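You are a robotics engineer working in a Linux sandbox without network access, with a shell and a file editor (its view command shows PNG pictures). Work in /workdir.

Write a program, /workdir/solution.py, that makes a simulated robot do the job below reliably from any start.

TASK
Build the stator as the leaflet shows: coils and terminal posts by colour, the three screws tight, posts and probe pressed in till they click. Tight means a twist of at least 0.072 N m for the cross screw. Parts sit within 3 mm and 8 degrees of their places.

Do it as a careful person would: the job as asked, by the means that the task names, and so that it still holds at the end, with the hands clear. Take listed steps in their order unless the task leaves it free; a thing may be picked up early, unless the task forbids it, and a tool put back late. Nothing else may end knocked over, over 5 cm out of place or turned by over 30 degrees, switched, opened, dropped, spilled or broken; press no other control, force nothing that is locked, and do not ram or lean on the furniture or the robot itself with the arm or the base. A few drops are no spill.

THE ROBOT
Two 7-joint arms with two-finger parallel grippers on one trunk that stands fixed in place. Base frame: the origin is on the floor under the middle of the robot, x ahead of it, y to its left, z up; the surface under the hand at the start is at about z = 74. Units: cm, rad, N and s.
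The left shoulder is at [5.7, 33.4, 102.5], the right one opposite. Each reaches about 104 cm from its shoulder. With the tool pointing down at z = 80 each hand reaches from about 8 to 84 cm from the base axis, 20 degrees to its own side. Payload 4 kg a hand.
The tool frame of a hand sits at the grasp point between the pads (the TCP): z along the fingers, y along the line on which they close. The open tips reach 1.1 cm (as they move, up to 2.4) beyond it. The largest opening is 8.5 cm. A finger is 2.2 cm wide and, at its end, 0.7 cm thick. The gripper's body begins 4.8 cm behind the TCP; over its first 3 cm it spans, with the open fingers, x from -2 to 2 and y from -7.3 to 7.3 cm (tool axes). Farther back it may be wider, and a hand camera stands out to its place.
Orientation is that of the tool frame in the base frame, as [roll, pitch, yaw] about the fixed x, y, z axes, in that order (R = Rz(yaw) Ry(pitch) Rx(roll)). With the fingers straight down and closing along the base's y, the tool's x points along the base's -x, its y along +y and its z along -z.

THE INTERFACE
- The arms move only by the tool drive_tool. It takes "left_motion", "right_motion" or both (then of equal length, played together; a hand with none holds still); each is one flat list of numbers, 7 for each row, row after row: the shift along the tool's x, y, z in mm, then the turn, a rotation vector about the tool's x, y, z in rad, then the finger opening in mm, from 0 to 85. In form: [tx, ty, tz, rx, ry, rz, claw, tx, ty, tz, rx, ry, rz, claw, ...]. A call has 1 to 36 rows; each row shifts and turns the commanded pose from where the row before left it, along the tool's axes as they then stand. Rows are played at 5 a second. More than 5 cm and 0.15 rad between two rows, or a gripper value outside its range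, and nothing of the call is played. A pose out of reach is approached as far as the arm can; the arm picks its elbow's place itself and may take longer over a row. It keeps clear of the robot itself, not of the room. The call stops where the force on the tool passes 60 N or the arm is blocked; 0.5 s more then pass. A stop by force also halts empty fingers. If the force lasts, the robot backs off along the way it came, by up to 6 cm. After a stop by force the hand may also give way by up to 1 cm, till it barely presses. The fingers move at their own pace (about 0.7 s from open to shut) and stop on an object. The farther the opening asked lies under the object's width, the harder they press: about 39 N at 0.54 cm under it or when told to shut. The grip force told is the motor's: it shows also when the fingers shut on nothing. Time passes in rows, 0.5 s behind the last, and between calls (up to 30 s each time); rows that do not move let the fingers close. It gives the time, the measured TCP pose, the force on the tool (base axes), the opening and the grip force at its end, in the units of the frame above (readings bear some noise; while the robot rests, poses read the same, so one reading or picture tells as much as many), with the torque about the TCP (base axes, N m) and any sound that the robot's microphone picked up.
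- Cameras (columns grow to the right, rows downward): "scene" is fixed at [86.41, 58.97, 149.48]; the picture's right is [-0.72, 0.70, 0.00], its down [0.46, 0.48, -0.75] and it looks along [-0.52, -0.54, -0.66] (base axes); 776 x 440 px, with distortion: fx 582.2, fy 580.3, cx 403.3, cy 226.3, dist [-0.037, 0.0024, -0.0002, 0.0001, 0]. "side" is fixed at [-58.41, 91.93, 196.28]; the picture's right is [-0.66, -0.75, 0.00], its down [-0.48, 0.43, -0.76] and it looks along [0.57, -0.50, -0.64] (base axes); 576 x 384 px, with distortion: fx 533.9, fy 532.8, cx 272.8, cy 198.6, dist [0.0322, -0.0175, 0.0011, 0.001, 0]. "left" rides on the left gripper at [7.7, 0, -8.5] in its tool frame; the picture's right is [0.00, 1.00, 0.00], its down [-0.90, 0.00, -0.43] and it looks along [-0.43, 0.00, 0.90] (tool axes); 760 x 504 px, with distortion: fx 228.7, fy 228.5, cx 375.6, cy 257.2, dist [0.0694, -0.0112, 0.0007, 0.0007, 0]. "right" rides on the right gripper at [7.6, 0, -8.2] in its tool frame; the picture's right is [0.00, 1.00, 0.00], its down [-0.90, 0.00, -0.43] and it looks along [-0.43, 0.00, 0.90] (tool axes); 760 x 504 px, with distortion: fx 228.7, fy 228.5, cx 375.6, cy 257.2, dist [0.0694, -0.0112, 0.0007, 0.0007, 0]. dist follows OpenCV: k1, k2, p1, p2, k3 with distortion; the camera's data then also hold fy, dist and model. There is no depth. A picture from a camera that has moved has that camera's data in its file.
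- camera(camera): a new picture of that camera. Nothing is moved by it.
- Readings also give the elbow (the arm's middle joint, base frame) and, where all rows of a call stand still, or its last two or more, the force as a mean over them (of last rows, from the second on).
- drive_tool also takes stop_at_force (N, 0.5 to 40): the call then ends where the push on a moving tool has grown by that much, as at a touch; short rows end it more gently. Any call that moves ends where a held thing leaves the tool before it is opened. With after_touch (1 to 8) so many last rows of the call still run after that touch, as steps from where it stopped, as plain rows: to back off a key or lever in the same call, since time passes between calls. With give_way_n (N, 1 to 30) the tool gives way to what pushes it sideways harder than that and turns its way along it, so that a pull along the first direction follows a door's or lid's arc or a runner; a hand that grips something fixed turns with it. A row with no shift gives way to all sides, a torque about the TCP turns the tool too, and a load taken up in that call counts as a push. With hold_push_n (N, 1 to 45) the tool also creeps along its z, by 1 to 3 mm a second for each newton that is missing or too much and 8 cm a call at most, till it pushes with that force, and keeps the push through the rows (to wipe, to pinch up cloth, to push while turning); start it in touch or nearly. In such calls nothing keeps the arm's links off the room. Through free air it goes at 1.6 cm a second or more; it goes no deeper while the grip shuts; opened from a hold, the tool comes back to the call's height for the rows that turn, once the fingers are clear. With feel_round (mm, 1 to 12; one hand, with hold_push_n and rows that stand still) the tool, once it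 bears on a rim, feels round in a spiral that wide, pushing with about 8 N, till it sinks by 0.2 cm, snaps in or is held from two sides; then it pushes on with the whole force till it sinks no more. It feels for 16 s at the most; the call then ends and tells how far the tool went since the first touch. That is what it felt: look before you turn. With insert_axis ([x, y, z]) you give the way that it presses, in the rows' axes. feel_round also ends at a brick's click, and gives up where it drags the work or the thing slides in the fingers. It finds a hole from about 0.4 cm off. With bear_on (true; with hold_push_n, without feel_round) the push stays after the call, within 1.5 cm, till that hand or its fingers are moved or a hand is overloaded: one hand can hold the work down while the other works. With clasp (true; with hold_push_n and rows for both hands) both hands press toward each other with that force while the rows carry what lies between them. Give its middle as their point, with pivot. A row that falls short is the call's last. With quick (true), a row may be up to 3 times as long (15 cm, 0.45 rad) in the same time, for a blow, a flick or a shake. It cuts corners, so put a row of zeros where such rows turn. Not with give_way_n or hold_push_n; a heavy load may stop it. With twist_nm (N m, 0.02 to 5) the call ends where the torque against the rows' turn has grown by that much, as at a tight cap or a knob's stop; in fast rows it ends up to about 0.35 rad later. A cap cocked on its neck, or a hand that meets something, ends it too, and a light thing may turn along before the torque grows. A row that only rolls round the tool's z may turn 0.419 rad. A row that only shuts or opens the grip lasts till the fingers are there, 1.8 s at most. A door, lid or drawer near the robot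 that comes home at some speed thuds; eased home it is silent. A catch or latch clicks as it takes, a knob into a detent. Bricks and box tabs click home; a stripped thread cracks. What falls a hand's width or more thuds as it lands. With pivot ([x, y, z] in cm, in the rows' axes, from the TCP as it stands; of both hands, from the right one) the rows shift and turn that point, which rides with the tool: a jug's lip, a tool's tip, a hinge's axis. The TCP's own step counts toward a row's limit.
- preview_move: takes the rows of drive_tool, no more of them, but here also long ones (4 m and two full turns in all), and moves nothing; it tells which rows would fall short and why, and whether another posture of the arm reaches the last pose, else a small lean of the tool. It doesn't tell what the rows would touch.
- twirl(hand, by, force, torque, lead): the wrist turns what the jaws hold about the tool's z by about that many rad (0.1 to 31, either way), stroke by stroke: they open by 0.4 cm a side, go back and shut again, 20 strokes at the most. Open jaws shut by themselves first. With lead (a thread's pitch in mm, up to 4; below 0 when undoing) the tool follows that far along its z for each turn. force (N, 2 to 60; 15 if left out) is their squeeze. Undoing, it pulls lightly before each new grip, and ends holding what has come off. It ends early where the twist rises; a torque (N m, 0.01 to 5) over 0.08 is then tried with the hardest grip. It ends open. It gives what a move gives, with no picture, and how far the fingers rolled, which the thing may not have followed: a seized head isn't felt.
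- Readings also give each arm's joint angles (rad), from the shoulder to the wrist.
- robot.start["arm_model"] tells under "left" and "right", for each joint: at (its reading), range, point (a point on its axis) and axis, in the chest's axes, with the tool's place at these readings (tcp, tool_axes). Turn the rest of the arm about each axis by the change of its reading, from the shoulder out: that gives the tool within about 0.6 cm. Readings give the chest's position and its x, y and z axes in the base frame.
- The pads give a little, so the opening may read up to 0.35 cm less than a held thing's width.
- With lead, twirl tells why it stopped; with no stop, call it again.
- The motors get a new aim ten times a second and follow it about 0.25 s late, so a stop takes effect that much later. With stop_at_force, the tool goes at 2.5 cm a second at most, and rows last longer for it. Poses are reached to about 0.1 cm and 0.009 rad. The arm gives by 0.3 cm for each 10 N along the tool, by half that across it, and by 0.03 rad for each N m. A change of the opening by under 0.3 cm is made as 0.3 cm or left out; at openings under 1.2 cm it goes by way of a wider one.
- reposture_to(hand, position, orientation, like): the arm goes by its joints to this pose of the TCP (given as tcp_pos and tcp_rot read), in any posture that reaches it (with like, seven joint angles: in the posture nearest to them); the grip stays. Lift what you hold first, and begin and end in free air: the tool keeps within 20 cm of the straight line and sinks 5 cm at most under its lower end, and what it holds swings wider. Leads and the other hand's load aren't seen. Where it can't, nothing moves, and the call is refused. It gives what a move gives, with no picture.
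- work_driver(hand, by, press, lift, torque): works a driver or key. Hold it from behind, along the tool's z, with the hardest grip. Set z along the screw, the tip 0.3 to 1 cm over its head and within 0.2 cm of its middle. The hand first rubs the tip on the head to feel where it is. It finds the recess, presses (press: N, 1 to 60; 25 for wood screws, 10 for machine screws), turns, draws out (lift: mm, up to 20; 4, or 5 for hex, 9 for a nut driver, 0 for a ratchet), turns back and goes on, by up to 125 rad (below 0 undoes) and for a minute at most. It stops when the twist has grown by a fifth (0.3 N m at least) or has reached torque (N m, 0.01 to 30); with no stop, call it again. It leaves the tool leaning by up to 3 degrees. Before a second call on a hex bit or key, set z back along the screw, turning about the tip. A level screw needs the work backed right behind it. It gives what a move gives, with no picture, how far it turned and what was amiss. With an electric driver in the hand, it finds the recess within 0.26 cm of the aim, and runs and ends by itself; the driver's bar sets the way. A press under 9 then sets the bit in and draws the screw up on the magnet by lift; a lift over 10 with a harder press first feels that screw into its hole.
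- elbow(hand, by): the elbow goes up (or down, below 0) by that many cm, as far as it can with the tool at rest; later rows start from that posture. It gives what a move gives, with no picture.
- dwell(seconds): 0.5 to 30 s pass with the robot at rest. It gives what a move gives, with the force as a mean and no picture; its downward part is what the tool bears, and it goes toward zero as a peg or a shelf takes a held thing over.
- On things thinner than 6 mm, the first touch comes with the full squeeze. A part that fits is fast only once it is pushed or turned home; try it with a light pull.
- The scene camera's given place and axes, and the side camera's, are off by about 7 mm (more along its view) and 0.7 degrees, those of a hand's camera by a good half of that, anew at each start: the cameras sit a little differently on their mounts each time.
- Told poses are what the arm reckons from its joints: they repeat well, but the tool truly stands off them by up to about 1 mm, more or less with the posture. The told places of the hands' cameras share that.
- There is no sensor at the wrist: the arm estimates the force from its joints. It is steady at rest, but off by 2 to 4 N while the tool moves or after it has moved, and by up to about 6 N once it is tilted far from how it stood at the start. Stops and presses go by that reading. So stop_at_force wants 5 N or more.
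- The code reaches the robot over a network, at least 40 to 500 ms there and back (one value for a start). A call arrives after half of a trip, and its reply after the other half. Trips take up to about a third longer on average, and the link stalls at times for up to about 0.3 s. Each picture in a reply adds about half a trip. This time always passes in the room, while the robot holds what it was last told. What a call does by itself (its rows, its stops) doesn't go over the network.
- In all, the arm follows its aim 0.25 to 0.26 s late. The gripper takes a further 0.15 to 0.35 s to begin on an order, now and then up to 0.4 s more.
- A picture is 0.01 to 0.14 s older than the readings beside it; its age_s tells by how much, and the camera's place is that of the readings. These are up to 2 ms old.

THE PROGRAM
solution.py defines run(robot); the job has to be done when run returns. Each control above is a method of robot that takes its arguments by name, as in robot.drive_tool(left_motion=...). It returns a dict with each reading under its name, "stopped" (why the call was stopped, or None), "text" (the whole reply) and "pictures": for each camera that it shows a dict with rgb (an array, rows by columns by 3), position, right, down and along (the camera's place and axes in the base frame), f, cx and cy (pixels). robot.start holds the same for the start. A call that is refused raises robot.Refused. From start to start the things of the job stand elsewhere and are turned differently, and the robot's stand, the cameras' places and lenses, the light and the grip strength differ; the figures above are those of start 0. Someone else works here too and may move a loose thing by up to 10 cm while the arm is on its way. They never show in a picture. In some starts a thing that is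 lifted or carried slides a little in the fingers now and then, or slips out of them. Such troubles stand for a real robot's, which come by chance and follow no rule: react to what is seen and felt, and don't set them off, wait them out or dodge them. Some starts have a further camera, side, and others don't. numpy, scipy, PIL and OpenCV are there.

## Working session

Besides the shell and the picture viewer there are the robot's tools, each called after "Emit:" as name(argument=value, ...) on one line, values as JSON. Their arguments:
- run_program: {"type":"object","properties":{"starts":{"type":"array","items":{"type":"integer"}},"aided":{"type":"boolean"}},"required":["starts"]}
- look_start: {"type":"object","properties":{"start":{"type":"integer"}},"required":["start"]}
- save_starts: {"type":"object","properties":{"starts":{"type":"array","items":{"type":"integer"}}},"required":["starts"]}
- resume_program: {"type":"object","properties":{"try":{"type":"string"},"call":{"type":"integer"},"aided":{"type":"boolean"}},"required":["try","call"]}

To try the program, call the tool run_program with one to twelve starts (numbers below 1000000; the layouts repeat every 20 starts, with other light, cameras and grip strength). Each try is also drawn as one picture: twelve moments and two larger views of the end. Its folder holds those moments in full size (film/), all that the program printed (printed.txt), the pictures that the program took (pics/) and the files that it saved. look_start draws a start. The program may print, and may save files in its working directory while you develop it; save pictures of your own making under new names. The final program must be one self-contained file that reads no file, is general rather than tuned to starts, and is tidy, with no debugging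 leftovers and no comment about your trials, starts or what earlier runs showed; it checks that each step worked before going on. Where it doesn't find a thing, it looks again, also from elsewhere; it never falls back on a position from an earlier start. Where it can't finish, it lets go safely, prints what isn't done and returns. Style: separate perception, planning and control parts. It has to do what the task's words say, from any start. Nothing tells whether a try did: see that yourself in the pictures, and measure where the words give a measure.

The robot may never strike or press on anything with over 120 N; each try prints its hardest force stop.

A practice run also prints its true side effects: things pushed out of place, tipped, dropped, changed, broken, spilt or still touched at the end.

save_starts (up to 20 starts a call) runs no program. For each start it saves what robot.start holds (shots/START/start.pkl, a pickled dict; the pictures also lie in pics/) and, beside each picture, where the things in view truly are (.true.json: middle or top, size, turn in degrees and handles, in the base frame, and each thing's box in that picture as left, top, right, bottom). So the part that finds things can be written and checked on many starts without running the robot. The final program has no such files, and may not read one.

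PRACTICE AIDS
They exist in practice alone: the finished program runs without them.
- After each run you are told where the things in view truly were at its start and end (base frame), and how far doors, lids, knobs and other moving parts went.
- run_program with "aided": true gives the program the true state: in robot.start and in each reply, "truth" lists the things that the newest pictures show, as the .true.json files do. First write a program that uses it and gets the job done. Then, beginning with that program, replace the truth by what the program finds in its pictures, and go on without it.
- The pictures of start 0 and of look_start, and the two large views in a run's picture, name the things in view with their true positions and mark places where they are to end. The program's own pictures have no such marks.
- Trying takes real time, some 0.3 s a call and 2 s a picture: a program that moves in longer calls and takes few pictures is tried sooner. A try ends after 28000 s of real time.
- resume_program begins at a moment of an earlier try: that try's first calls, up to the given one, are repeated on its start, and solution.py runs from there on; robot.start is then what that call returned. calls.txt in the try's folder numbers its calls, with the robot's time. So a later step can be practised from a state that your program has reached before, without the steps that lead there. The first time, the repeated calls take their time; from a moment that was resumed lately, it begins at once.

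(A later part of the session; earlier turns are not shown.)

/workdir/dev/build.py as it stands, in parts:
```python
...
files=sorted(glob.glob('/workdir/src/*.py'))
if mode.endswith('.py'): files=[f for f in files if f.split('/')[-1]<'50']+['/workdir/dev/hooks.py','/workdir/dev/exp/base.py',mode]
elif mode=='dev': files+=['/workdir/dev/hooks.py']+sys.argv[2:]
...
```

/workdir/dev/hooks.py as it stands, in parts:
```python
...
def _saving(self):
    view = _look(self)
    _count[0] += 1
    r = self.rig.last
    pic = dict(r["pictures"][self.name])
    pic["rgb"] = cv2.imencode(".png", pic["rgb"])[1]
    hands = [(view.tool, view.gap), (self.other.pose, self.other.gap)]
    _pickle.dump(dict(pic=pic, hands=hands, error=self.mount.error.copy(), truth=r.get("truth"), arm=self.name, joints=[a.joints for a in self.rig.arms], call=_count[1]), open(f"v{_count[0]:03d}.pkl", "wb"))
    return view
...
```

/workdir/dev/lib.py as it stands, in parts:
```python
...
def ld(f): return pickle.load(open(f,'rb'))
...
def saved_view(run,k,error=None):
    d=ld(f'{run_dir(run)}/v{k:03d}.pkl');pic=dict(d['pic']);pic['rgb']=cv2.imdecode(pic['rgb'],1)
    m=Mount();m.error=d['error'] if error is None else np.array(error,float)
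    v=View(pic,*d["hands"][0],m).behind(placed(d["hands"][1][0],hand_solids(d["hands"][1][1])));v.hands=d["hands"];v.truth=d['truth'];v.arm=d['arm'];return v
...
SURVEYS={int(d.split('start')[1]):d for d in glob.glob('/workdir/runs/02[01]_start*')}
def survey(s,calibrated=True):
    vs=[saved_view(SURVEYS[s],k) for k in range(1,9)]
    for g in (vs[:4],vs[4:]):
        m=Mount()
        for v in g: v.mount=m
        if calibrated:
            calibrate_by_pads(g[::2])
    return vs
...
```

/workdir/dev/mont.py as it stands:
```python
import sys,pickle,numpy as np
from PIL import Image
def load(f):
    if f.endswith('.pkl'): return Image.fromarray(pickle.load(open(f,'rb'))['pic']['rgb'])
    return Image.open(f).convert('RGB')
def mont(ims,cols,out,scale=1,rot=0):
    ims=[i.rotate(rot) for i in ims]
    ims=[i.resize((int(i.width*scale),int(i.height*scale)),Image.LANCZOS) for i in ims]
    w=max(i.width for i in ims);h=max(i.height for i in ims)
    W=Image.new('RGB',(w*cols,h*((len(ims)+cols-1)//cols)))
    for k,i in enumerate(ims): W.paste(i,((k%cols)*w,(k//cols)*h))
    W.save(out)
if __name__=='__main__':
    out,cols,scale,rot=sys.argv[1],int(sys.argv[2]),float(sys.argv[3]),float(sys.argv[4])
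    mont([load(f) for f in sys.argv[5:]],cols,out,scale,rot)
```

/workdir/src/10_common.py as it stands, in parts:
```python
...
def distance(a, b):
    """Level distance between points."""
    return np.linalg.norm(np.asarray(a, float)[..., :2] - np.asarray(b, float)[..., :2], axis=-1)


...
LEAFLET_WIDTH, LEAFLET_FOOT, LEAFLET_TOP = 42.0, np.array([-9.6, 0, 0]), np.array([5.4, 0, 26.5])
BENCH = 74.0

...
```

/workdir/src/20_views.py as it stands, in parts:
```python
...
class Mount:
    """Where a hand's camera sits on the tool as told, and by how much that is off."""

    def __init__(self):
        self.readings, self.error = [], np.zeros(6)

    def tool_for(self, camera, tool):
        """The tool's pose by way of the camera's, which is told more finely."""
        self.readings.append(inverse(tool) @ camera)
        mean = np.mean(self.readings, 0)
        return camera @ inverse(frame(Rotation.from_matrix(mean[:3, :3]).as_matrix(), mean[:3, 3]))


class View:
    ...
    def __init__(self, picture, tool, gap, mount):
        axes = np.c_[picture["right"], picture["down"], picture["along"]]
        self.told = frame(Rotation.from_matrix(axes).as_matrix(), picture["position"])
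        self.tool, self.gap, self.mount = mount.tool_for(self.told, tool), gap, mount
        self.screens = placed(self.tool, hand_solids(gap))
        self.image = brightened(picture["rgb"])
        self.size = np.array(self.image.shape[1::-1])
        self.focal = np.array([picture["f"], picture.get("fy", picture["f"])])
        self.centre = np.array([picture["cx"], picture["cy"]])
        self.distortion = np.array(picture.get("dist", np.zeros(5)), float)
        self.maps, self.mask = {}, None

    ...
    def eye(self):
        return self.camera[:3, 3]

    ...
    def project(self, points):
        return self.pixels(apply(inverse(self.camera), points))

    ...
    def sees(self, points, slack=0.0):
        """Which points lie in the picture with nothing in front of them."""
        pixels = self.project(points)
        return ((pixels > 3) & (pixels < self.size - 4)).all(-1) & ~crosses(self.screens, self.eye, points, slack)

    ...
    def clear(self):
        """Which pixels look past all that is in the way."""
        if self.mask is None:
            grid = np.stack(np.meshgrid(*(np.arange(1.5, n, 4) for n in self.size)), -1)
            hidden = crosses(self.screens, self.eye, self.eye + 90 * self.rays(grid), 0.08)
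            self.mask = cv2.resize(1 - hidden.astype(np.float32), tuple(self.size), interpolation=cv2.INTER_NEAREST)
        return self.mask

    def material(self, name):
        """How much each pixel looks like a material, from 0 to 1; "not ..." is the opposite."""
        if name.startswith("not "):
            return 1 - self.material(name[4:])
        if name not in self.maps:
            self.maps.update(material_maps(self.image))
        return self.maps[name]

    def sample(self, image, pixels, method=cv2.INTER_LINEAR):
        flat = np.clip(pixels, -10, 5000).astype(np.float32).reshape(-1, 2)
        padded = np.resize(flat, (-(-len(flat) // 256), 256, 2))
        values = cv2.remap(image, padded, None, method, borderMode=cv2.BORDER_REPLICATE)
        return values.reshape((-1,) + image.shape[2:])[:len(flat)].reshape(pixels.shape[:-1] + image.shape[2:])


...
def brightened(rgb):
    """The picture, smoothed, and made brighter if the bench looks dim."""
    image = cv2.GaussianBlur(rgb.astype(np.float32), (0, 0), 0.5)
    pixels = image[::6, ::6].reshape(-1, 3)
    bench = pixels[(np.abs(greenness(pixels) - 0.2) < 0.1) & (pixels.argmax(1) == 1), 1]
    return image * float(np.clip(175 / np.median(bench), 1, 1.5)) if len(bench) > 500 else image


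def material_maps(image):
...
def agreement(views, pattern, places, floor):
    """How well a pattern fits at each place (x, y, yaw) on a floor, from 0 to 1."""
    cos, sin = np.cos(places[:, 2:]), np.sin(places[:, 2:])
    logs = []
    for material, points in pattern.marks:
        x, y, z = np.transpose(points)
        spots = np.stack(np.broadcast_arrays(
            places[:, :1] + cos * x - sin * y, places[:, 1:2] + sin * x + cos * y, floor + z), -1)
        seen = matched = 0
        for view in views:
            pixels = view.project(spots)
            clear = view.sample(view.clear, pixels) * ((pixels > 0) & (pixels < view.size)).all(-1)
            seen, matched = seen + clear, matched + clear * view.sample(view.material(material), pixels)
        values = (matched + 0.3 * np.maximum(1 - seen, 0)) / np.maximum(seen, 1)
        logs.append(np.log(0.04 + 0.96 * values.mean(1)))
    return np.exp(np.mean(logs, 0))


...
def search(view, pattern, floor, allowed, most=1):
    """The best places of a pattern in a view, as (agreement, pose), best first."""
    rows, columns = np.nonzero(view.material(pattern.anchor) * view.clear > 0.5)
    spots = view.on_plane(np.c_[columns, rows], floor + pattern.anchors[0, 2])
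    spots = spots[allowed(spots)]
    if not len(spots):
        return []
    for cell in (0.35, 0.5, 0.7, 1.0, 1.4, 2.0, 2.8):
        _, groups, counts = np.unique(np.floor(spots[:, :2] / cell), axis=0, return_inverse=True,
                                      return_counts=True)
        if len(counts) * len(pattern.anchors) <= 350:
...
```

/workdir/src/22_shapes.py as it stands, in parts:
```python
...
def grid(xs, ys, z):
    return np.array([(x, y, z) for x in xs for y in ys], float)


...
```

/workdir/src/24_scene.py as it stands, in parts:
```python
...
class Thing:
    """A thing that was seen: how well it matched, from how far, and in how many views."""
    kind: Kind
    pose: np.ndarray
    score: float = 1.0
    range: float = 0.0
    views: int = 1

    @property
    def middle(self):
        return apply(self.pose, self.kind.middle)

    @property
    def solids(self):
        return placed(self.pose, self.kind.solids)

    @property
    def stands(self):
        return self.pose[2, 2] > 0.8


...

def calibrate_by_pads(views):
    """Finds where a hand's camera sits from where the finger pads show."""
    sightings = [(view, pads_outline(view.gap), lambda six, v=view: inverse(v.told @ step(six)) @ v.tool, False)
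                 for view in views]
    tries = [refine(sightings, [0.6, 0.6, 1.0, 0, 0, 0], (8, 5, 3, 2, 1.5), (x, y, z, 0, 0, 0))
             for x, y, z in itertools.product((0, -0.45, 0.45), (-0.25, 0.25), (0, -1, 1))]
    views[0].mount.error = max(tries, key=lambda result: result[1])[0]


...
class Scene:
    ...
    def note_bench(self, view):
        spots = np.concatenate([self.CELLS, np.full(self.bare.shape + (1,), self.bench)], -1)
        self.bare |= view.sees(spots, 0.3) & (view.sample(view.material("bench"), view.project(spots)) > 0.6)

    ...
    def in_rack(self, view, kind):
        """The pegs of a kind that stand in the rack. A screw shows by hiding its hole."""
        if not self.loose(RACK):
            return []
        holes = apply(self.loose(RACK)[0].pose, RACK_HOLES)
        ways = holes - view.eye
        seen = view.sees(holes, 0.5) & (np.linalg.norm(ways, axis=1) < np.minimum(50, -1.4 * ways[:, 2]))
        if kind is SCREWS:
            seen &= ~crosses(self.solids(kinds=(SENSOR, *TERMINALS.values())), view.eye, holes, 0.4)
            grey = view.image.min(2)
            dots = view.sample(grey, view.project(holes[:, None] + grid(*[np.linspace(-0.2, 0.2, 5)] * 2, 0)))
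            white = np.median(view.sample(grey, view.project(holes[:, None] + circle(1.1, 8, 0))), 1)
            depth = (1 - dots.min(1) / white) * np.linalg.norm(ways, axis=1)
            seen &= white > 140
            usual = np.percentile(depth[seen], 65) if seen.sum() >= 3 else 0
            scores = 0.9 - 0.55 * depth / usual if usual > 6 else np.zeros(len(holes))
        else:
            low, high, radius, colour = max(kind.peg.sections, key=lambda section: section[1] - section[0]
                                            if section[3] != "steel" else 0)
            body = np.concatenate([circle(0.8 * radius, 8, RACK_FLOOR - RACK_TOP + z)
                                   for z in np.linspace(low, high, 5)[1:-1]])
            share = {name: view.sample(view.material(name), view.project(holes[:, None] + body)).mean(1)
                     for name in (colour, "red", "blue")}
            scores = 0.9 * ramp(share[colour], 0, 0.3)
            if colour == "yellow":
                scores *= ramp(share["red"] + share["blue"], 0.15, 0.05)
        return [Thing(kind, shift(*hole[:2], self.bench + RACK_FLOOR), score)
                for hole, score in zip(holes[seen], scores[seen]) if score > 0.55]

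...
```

View /workdir/tmp/a.png

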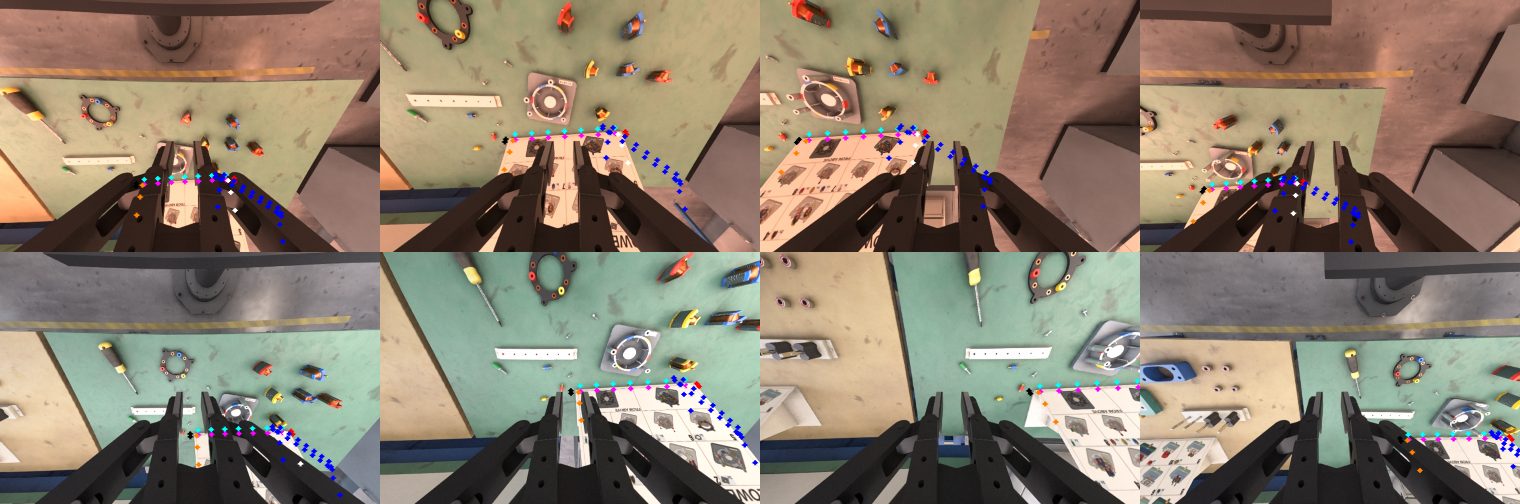

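```bash
cd /workdir/dev; cat > t10.py <<'E'
from lib import *
for s in sorted(SURVEYS):
    out=[]
    for g in (range(1,5),range(5,9)):
        B=[];F=[]
        for k in g:
            d=ld(f'{SURVEYS[s]}/v{k:03d}.pkl');im=cv2.imdecode(d['pic']['rgb'],1).astype(np.float32);v=saved_view(SURVEYS[s],k)
            p=grid(np.arange(28,70,1.),np.arange(-45,45,1.),74);p=p[v.sees(p,.5)&(distance(p,v.eye)<40)]
            B.append(np.median(v.sample(im,v.project(p)),0))
            m=cv2.erode((v.clear<.5).astype(np.uint8),np.ones((15,15)))>0
            F.append(np.median(im[m],0))
        B=np.array(B);F=np.array(F)
        f=lambda a:' '.join(f'{x:.2f}' for x in a)
        out.append(f"bench G {B[:,1].round()} r/g {f(B[:,0]/B[:,1])} b/g {np.mean(B[:,2]/B[:,1]):.2f}±{np.std(B[:,2]/B[:,1]):.2f} fing {F.mean(0)[1]:.0f} {f(F.mean(0)[[0,2]]/F.mean(0)[1])}")
    print(s,' || '.join(out))
E
python t10.py
```

```text
0 bench G [197. 179. 183. 180.] r/g 0.85 0.83 0.81 0.82 b/g 0.83±0.00 fing 43 1.02 0.92 || bench G [188. 196. 195. 207.] r/g 0.85 0.83 0.85 0.86 b/g 0.83±0.00 fing 44 1.02 0.92
1 bench G [174. 166. 158. 167.] r/g 0.84 0.83 0.80 0.82 b/g 0.83±0.00 fing 42 1.06 0.94 || bench G [178. 175. 201. 192.] r/g 0.86 0.85 0.88 0.86 b/g 0.82±0.00 fing 47 1.08 0.93
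2 bench G [179. 150. 149. 162.] r/g 0.81 0.81 0.79 0.80 b/g 0.87±0.00 fing 62 0.96 1.05 || bench G [189. 192. 174. 178.] r/g 0.81 0.81 0.81 0.81 b/g 0.86±0.01 fing 50 1.01 0.98
3 bench G [212. 208. 187. 203.] r/g 0.83 0.82 0.81 0.83 b/g 0.85±0.00 fing 54 1.03 0.94 || bench G [190. 189. 202. 182.] r/g 0.77 0.76 0.77 0.77 b/g 0.90±0.00 fing 59 0.83 1.17
4 bench G [160. 144. 149. 142.] r/g 0.81 0.78 0.78 0.78 b/g 0.88±0.01 fing 71 0.92 1.08 || bench G [152. 134. 175. 165.] r/g 0.79 0.80 0.80 0.80 b/g 0.88±0.01 fing 52 0.96 1.12
5 bench G [177. 187. 180. 191.] r/g 0.88 0.79 0.78 0.84 b/g 0.91±0.01 fing 55 0.95 1.09 || bench G [183. 176. 205. 165.] r/g 0.88 0.80 0.80 0.91 b/g 0.96±0.01 fing 54 0.93 1.17
6 bench G [152. 152. 134. 132.] r/g 0.82 0.76 0.75 0.90 b/g 0.93±0.00 fing 96 0.90 1.04 || bench G [166. 174. 159. 156.] r/g 0.84 0.80 0.81 0.85 b/g 0.90±0.00 fing 43 0.99 1.02
8 bench G [193. 194. 173. 179.] r/g 0.82 0.82 0.80 0.81 b/g 0.86±0.01 fing 52 0.99 1.00 || bench G [185. 194. 182. 201.] r/g 0.84 0.82 0.83 0.84 b/g 0.86±0.00 fing 48 1.02 0.95
9 bench G [179. 175. 176. 171.] r/g 0.85 0.83 0.83 0.85 b/g 0.82±0.00 fing 44 1.04 0.92 || bench G [169. 181. 185. 185.] r/g 0.85 0.83 0.83 0.86 b/g 0.84±0.00 fing 57 0.96 1.08
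10 bench G [190. 175. 196. 197.] r/g 0.79 0.78 0.79 0.81 b/g 0.86±0.01 fing 46 1.01 0.94 || bench G [169. 172. 176. 169.] r/g 0.82 0.81 0.81 0.81 b/g 0.85±0.00 fing 44 1.03 0.95
11 bench G [199. 194. 183. 193.] r/g 0.79 0.78 0.77 0.78 b/g 0.87±0.00 fing 47 0.98 0.99 || bench G [163. 180. 164. 160.] r/g 0.82 0.81 0.84 0.87 b/g 0.85±0.00 fing 36 1.00 0.96
12 bench G [194. 204. 172. 185.] r/g 0.85 0.84 0.83 0.84 b/g 0.80±0.00 fing 57 0.96 0.94 || bench G [177. 169. 171. 181.] r/g 0.85 0.82 0.86 0.86 b/g 0.81±0.00 fing 42 1.02 0.93
13 bench G [199. 160. 208. 185.] r/g 0.85 0.86 0.83 0.83 b/g 0.87±0.00 fing 59 1.00 1.05 || bench G [187. 195. 197. 215.] r/g 0.86 0.84 0.85 0.87 b/g 0.85±0.00 fing 50 1.05 0.97
15 bench G [181. 183. 185. 170.] r/g 0.83 0.82 0.81 0.83 b/g 0.84±0.00 fing 46 1.03 0.92 || bench G [222. 218. 219. 231.] r/g 0.83 0.81 0.81 0.84 b/g 0.85±0.00 fing 64 0.91 1.10
16 bench G [243. 239. 221. 229.] r/g 0.81 0.79 0.79 0.84 b/g 0.91±0.01 fing 66 1.02 1.01 || bench G [188. 194. 169. 170.] r/g 0.82 0.79 0.79 0.89 b/g 0.90±0.00 fing 55 1.00 1.02
17 bench G [197. 173. 177. 188.] r/g 0.81 0.80 0.78 0.81 b/g 0.88±0.00 fing 45 0.99 0.97 || bench G [168. 174. 168. 173.] r/g 0.83 0.80 0.81 0.84 b/g 0.87±0.00 fing 41 1.01 0.96
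18 bench G [207. 158. 162. 190.] r/g 0.82 0.79 0.79 0.83 b/g 0.84±0.00 fing 49 1.04 0.92 || bench G [166. 175. 165. 184.] r/g 0.80 0.77 0.77 0.81 b/g 0.86±0.00 fing 53 0.98 0.95
19 bench G [168. 156. 146. 162.] r/g 1.12 1.09 1.09 1.11 b/g 0.76±0.01 fing 38 1.48 0.82 || bench G [179. 163. 183. 177.] r/g 0.84 0.83 0.83 0.84 b/g 0.90±0.00 fing 41 1.04 1.01
```

```bash
cd /workdir/dev; python - <<'E'
p='/workdir/src/20_views.py';s=open(p).read()
s=s.replace('''    """Where a hand's camera sits on the tool as told, and by how much that is off."""

    def __init__(self):
        self.readings, self.error = [], np.zeros(6)
''','''    """Where a hand's camera sits on the tool as told, by how much that is off, and its white balance."""

    def __init__(self):
        self.readings, self.error, self.gains = [], np.zeros(6), np.ones(3, np.float32)
''')
s=s.replace('''        self.image = brightened(picture["rgb"])
        self.size = np.array(self.image.shape[1::-1])''','''        self.rgb = np.asarray(picture["rgb"])
        self.size = np.array(self.rgb.shape[1::-1])''')
s=s.replace('''    @property
    def camera(self):''','''    @property
    def image(self):
        if "image" not in self.maps:
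            self.maps["image"] = brightened(self.rgb * self.mount.gains)
        return self.maps["image"]

    @property
    def camera(self):''')
s=s.replace('''            self.mask = cv2.resize(1 - hidden.astype(np.float32), tuple(self.size), interpolation=cv2.INTER_NEAREST)
''','''            self.mask = cv2.resize(1 - hidden.astype(np.uint8), tuple(self.size), interpolation=cv2.INTER_NEAREST)
''')
old=s[s.index("    def material(self, name):"):s.index("    def sample(")]
new='''    def material(self, name):
        """How much each pixel looks like a material, from 0 to 255."""
        if name not in self.maps:
            self.maps.update({key: (255 * values).astype(np.uint8)
                              for key, values in material_maps(self.image).items()})
        return self.maps[name]

    def shows(self, name, pixels):
        """How much some pixels look like a material, from 0 to 1; "not ..." is the opposite."""
        if name.startswith("not "):
            return 1 - self.shows(name[4:], pixels)
        return self.sample(self.material(name), pixels) / 255

'''
s=s.replace(old,new)
s=s.replace("clear * view.sample(view.material(material), pixels)","clear * view.shows(material, pixels)")
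s=s.replace("view.material(pattern.anchor) * view.clear > 0.5","view.material(pattern.anchor) * view.clear > 127")
s=s.replace("            clear = view.sample(view.clear, pixels) * ((pixels > 0) & (pixels < view.size)).all(-1)","            clear = 1.0 * view.sample(view.clear, pixels) * ((pixels > 0) & (pixels < view.size)).all(-1)")
open(p,'w').write(s)
p='/workdir/src/24_scene.py';s=open(p).read()
s=s.replace('view.sample(view.material("bench"), view.project(spots))','view.shows("bench", view.project(spots))')
s=s.replace('view.sample(view.material(name), view.project(holes[:, None] + body))','view.shows(name, view.project(holes[:, None] + body))')
s=s.replace('''def calibrate_by_pads(views):''','''def calibrate_colours(views):
    """Sets a camera's white balance so that the bench, which fills most of these views, looks as usual."""
    colours = []
    for view in views:
        spots = grid(np.arange(32, 75), view.eye[1] + np.arange(-30, 31), BENCH)
        colours.append(view.sample(view.rgb, view.project(spots[view.sees(spots, 0.5)])))
    colours = np.concatenate(colours) + 1.0
    gains = np.array(BENCH_COLOUR) / np.median(colours / colours[:, 1:2], 0)
    views[0].mount.gains = np.clip(gains, 0.65, 1.5).astype(np.float32)
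    for view in views:
        view.maps.clear()


def calibrate_by_pads(views):''')
open(p,'w').write(s)
p='/workdir/src/10_common.py';s=open(p).read()
s=s.replace("BENCH = 74.0","BENCH, BENCH_COLOUR = 74.0, (0.81, 1.0, 0.86)")
open(p,'w').write(s)
p='/workdir/dev/lib.py';s=open(p).read()
s=s.replace("            calibrate_by_pads(g[::2])","            calibrate_colours(g);calibrate_by_pads(g[::2])")
s=s.replace("m=Mount();m.error=d['error'] if","m=Mount();m.gains=d.get('gains',m.gains);m.error=d['error'] if")
open(p,'w').write(s)
p='/workdir/dev/hooks.py';s=open(p).read()
s=s.replace("error=self.mount.error.copy(),","error=self.mount.error.copy(), gains=self.mount.gains,")
open(p,'w').write(s)
E
(python t9.py 0 1 2 3 4 5 6 8 9 > ../tmp/a.txt &  python t9.py 10 11 12 13 15 16 17 18 19 > ../tmp/b.txt; wait); cat ../tmp/a.txt ../tmp/b.txt | sed 's/rack \[[^|]*//'
```

```text
0 0.4 1.2 22.3s low 0.68 spare 0.86 | OFF screwdriver 0.9 at [ 35.  -40.6] 0.68 n2 | OFF blue coil 0.8 at [33.9 28.1] 0.94 n5
1 0.5 1.2 27.2s low 0.67 spare 0.83 
2 0.3 1.0 25.3s low 0.73 spare 0.81 | OFF screwdriver 0.9 at [ 40.3 -30.8] 0.73 n6 | OFF yellow coil 0.7 at [43.5 26.9] 0.91 n10
3 0.3 1.5 24.1s low 0.66 spare 0.77 | OFF screw 0.8 at [ 70.6 -25.9] 0.95 n3
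4 0.3 1.2 26.8s low 0.78 spare 0.87 
5 0.4 1.2 22.7s low 0.79 spare 0.81 leaflet [92.2  7.9] 8 0.94 | | OFF screw 0.7 at [69.5  3.8] 0.90 n4 | OFF screw 0.6 at [ 81.  -16.7] 0.93 n2
6 0.4 1.3 23.1s low 0.71 spare 0.78 leaflet [93.5 -4.2] -3 0.95 | | OFF yellow post 0.7 at [ 83.3 -36.6] 0.80 n2
8 0.4 1.4 25.6s low 0.71 spare 0.86 | OFF screw 15.1 at [ 42.6 -29.1] 0.87 n7
9 0.4 1.3 22.1s low 0.67 spare 0.75 | OFF screwdriver 0.7 at [ 35.2 -28.5] 0.79 n3 | OFF yellow coil 0.6 at [49.  26.3] 0.76 n11
10 0.4 1.3 23.5s low 0.82 spare 0.77 
11 0.4 1.2 24.0s low 0.72 spare 0.72 | OFF screw 5.7 at [ 46.3 -44.3] 0.84 n3
12 0.5 1.1 21.5s low 0.74 spare 0.88 | OFF screwdriver 0.6 at [ 44.3 -35.5] 0.74 n6 | OFF yellow coil 0.7 at [48.8 33.6] 0.77 n13
13 0.5 1.2 26.3s low 0.63 spare 0.76 | OFF screw 3.7 at [ 47.9 -19.5] 0.81 n1
15 0.4 1.7 22.4s low 0.66 spare 0.80 
16 0.4 1.6 24.7s low 0.72 spare 0.80 
17 0.4 1.3 23.1s low 0.76 spare 0.83 
18 0.6 1.5 25.3s low 0.73 spare 0.79 | OFF screwdriver 0.6 at [ 45.8 -46.1] 0.73 n5
19 0.5 1.3 22.9s low 0.70 spare 0.86 OFF leaflet 1.0 at [84.7 12.9] 0.95 n1 | 
```

```bash
cd /workdir
python - <<'E'
import pickle
st=pickle.load(open('/workdir/shots/0/start.pkl','rb'))
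print(st['arm_model']['left']['range']); print(st.keys())
import glob,numpy as np
for s in range(20):
    st=pickle.load(open(f'/workdir/shots/{s}/start.pkl','rb'))
    print(s,np.round(st['left_tcp_pos']),np.round(st['right_tcp_pos']),np.round(st['left_tcp_rot'],1),np.round(st['left_joint angles'],1), st['arm_model']['left']['point'][1])
E
sed -n 1,12p runs/019_start0/calls.txt | cut -c1-200; tail -5 runs/019_start0/calls.txt | cut -c1-200; cat dev/exp/e3.py
```

```text
[[-3.05433, 3.05433], [-2.19911, 2.19911], [-3.05433, 3.05433], [0.03491, 2.53073], [-3.05433, 3.05433], [-2.04204, 2.04204], [-3.05433, 3.05433]]
dict_keys(['stopped', 'text', 'clock', 'left_tcp_pos', 'left_tcp_rot', 'left_ft_force', 'left_torque', 'left_finger_gap', 'left_grasp_force', 'left_joint angles', 'left_elbow', 'right_tcp_pos', 'right_tcp_rot', 'right_ft_force', 'right_torque', 'right_finger_gap', 'right_grasp_force', 'right_joint angles', 'right_elbow', 'chest position', 'chest axes', 'pictures', 'arm_model'])
0 [ 47.  34. 102.] [ 44. -13. 108.] [3.1 0.  3.1] [-0.7  0.4 -1.   1.6  0.4  1.3  2.8] [5.66, 33.42, 0.0]
1 [ 47.  27. 105.] [ 44. -14. 106.] [-3.1  0.  -3.1] [-0.6  0.5 -1.1  1.5  0.4  1.4  2.6] [5.71, 33.45, 0.0]
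2 [ 55.  34. 100.] [ 45.  -8. 109.] [ 3.1 -0.  -3.1] [ 0.5  0.6  0.9  1.4 -0.4  1.4 -2.7] [6.26, 33.47, 0.0]
3 [ 44.  12. 106.] [ 50. -38. 104.] [-3.1  0.   3.1] [ 0.   0.4 -0.7  1.4  0.3  1.4  2.4] [6.0, 33.54, 0.0]
4 [ 51.  37. 101.] [ 37.  -5. 105.] [-3.1  0.   3.1] [ 0.5  0.5  1.   1.5 -0.4  1.3 -2.7] [6.28, 33.46, 0.0]
5 [ 45.  30. 106.] [ 45. -60. 106.] [3.1 0.  3.1] [-0.8  0.5 -1.3  1.6  0.5  1.5  2.6] [5.62, 33.38, 0.0]
6 [ 48.  26. 107.] [ 42. -20. 107.] [ 3.1  0.  -3.1] [-0.5  0.4 -1.   1.5  0.4  1.5  2.6] [5.74, 33.47, 0.0]
7 [ 50.  31. 101.] [ 44. -14. 106.] [ 3.1  0.  -3.1] [-0.6  0.5 -1.1  1.5  0.5  1.4  2.6] [5.69, 33.44, 0.0]
8 [ 50.  38. 104.] [ 44. -12. 107.] [3.1 0.  3.1] [ 0.3  0.4  0.6  1.5 -0.2  1.4 -2.8] [6.15, 33.52, 0.0]
9 [ 47.  28. 102.] [ 45.  -7. 109.] [ 3.1  0.  -3.1] [-0.6  0.5 -1.1  1.6  0.4  1.3  2.6] [5.7, 33.44, 0.0]
10 [ 47.  27. 105.] [ 50. -20. 105.] [ 3.1  0.  -3.1] [-0.3  0.3 -0.6  1.5  0.2  1.4  2.8] [5.85, 33.52, 0.0]
11 [ 45.  11. 104.] [ 54. -43. 105.] [-3.1  0.   3.1] [ 0.   0.4 -0.7  1.4  0.3  1.4  2.4] [6.02, 33.54, 0.0]
12 [ 41.  20. 108.] [ 49. -23. 101.] [-3.1 -0.   3.1] [-0.6  0.5 -1.5  1.6  0.5  1.5  2.3] [5.7, 33.44, 0.0]
13 [ 42.  34. 108.] [ 54.  -8. 101.] [ 3.1  0.  -3.1] [ 2.1 -0.7  1.3  1.6  0.7  1.7  2.3] [6.46, 32.73, 0.0]
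14 [ 44.  12. 108.] [ 49. -24. 104.] [ 3.1  0.  -3.1] [ 0.2  0.3 -0.5  1.4  0.1  1.5  2.5] [6.09, 33.53, 0.0]
15 [ 46.  28. 106.] [ 53. -12. 102.] [3.1 0.  3.1] [-0.7  0.5 -1.3  1.5  0.5  1.5  2.5] [5.65, 33.41, 0.0]
16 [ 50.  21. 101.] [ 43. -17. 109.] [ 3.1  0.  -3.1] [-0.4  0.7 -1.2  1.5  0.6  1.4  2.3] [5.78, 33.49, 0.0]
17 [ 48.  26. 107.] [ 49. -23. 103.] [ 3.1  0.  -3.1] [-0.1  0.3 -0.4  1.4  0.1  1.4  2.9] [5.95, 33.54, 0.0]
18 [ 45.   7. 107.] [ 51. -37. 102.] [-3.1  0.   3.1] [ 0.3  0.4 -0.4  1.3  0.1  1.4  2.4] [6.18, 33.51, 0.0]
19 [ 50.  31. 103.] [ 43. -17. 106.] [ 3.1  0.  -3.1] [-0.7  0.7 -1.4  1.5  0.7  1.5  2.5] [5.65, 33.41, 0.0]
1 0.1 s camera
2 1.7 s drive_tool
3 3.7 s drive_tool
4 8.3 s drive_tool
5 14.0 s reposture_to
6 16.0 s drive_tool
7 17.7 s reposture_to
8 17.8 s camera
9 19.2 s drive_tool
10 20.0 s drive_tool
11 20.8 s drive_tool
12 21.8 s drive_tool
87 139.3 s drive_tool
88 139.5 s camera
89 139.7 s camera
90 167.8 s work_driver
91 167.9 s camera


def run(robot):
    setup(robot)
    D = along(-polar(1, rad(-17)), np.array([35.4, -41.2, 83.5]) + polar(10.2, rad(-17)))
    held = inverse(R.pose) @ D; R.claw = 0; L.claw = 1.6
    load = np.c_[apply(held, np.linspace(0, 20, 11)[:, None] * UP), np.full(11, 1.7)]
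    heading = polar(1, rad(110))
    give = along(heading, (40, -15, 93))
    travel(R, give, load); R.look(); print(truth("cross screwdriver"), apply(R.pose @ held, [0, 0, 10.2]))
    peg = R.pose @ held
    take = along(-UP, apply(peg, [0, 0, 17.7]), np.cross(heading, -UP))
    L.grip(5); travel(L, raised(take, 8)); L.look(); L.glide(take, 1.5, stop_at_force=8); L.settle(take); L.look(); R.look(); print(L.force, R.force)
    print("taker gap", L.grip(0), L.force, R.force); held = inverse(L.pose) @ peg
    R.grip(5); R.glide(R.pose @ shift(z=-5), 1.5); print("taker gap", L.gap); L.look(); print(truth("cross screwdriver"), apply(L.pose @ held, [0, 0, 10.2]))
    R.glide(shift(z=-9) @ R.pose); R.look(); R.glide(R.pose @ shift(z=-8))
    hole = apply(H, polar(EAR_CIRCLE, EARS[2], PILLAR_TOP))
    goal = along(-UP, hole, L.pose[:3, 0]); goal[:3, 3] = hole + 1.7 * UP - goal[:3, :3] @ held[:3, 3]
    L.glide(raised(L.pose, goal[2, 3] + 3 - L.pose[2, 3])); L.glide(raised(goal, 3)); L.glide(raised(goal, .6), 1); L.settle(raised(goal, .6)); L.look(); R.look()
    print(truth("cross screwdriver"), truth("cross screw"), L.pose[:3, 3])
    for k in range(3):
        rig.call("work_driver", hand="left", by=60, press=10, lift=4, torque=.2); L.look(); print(truth("cross screwdriver"), truth("cross screw"), L.pose[:3, 3], L.joints)
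        if rig.last["stopped"] or True: break
```

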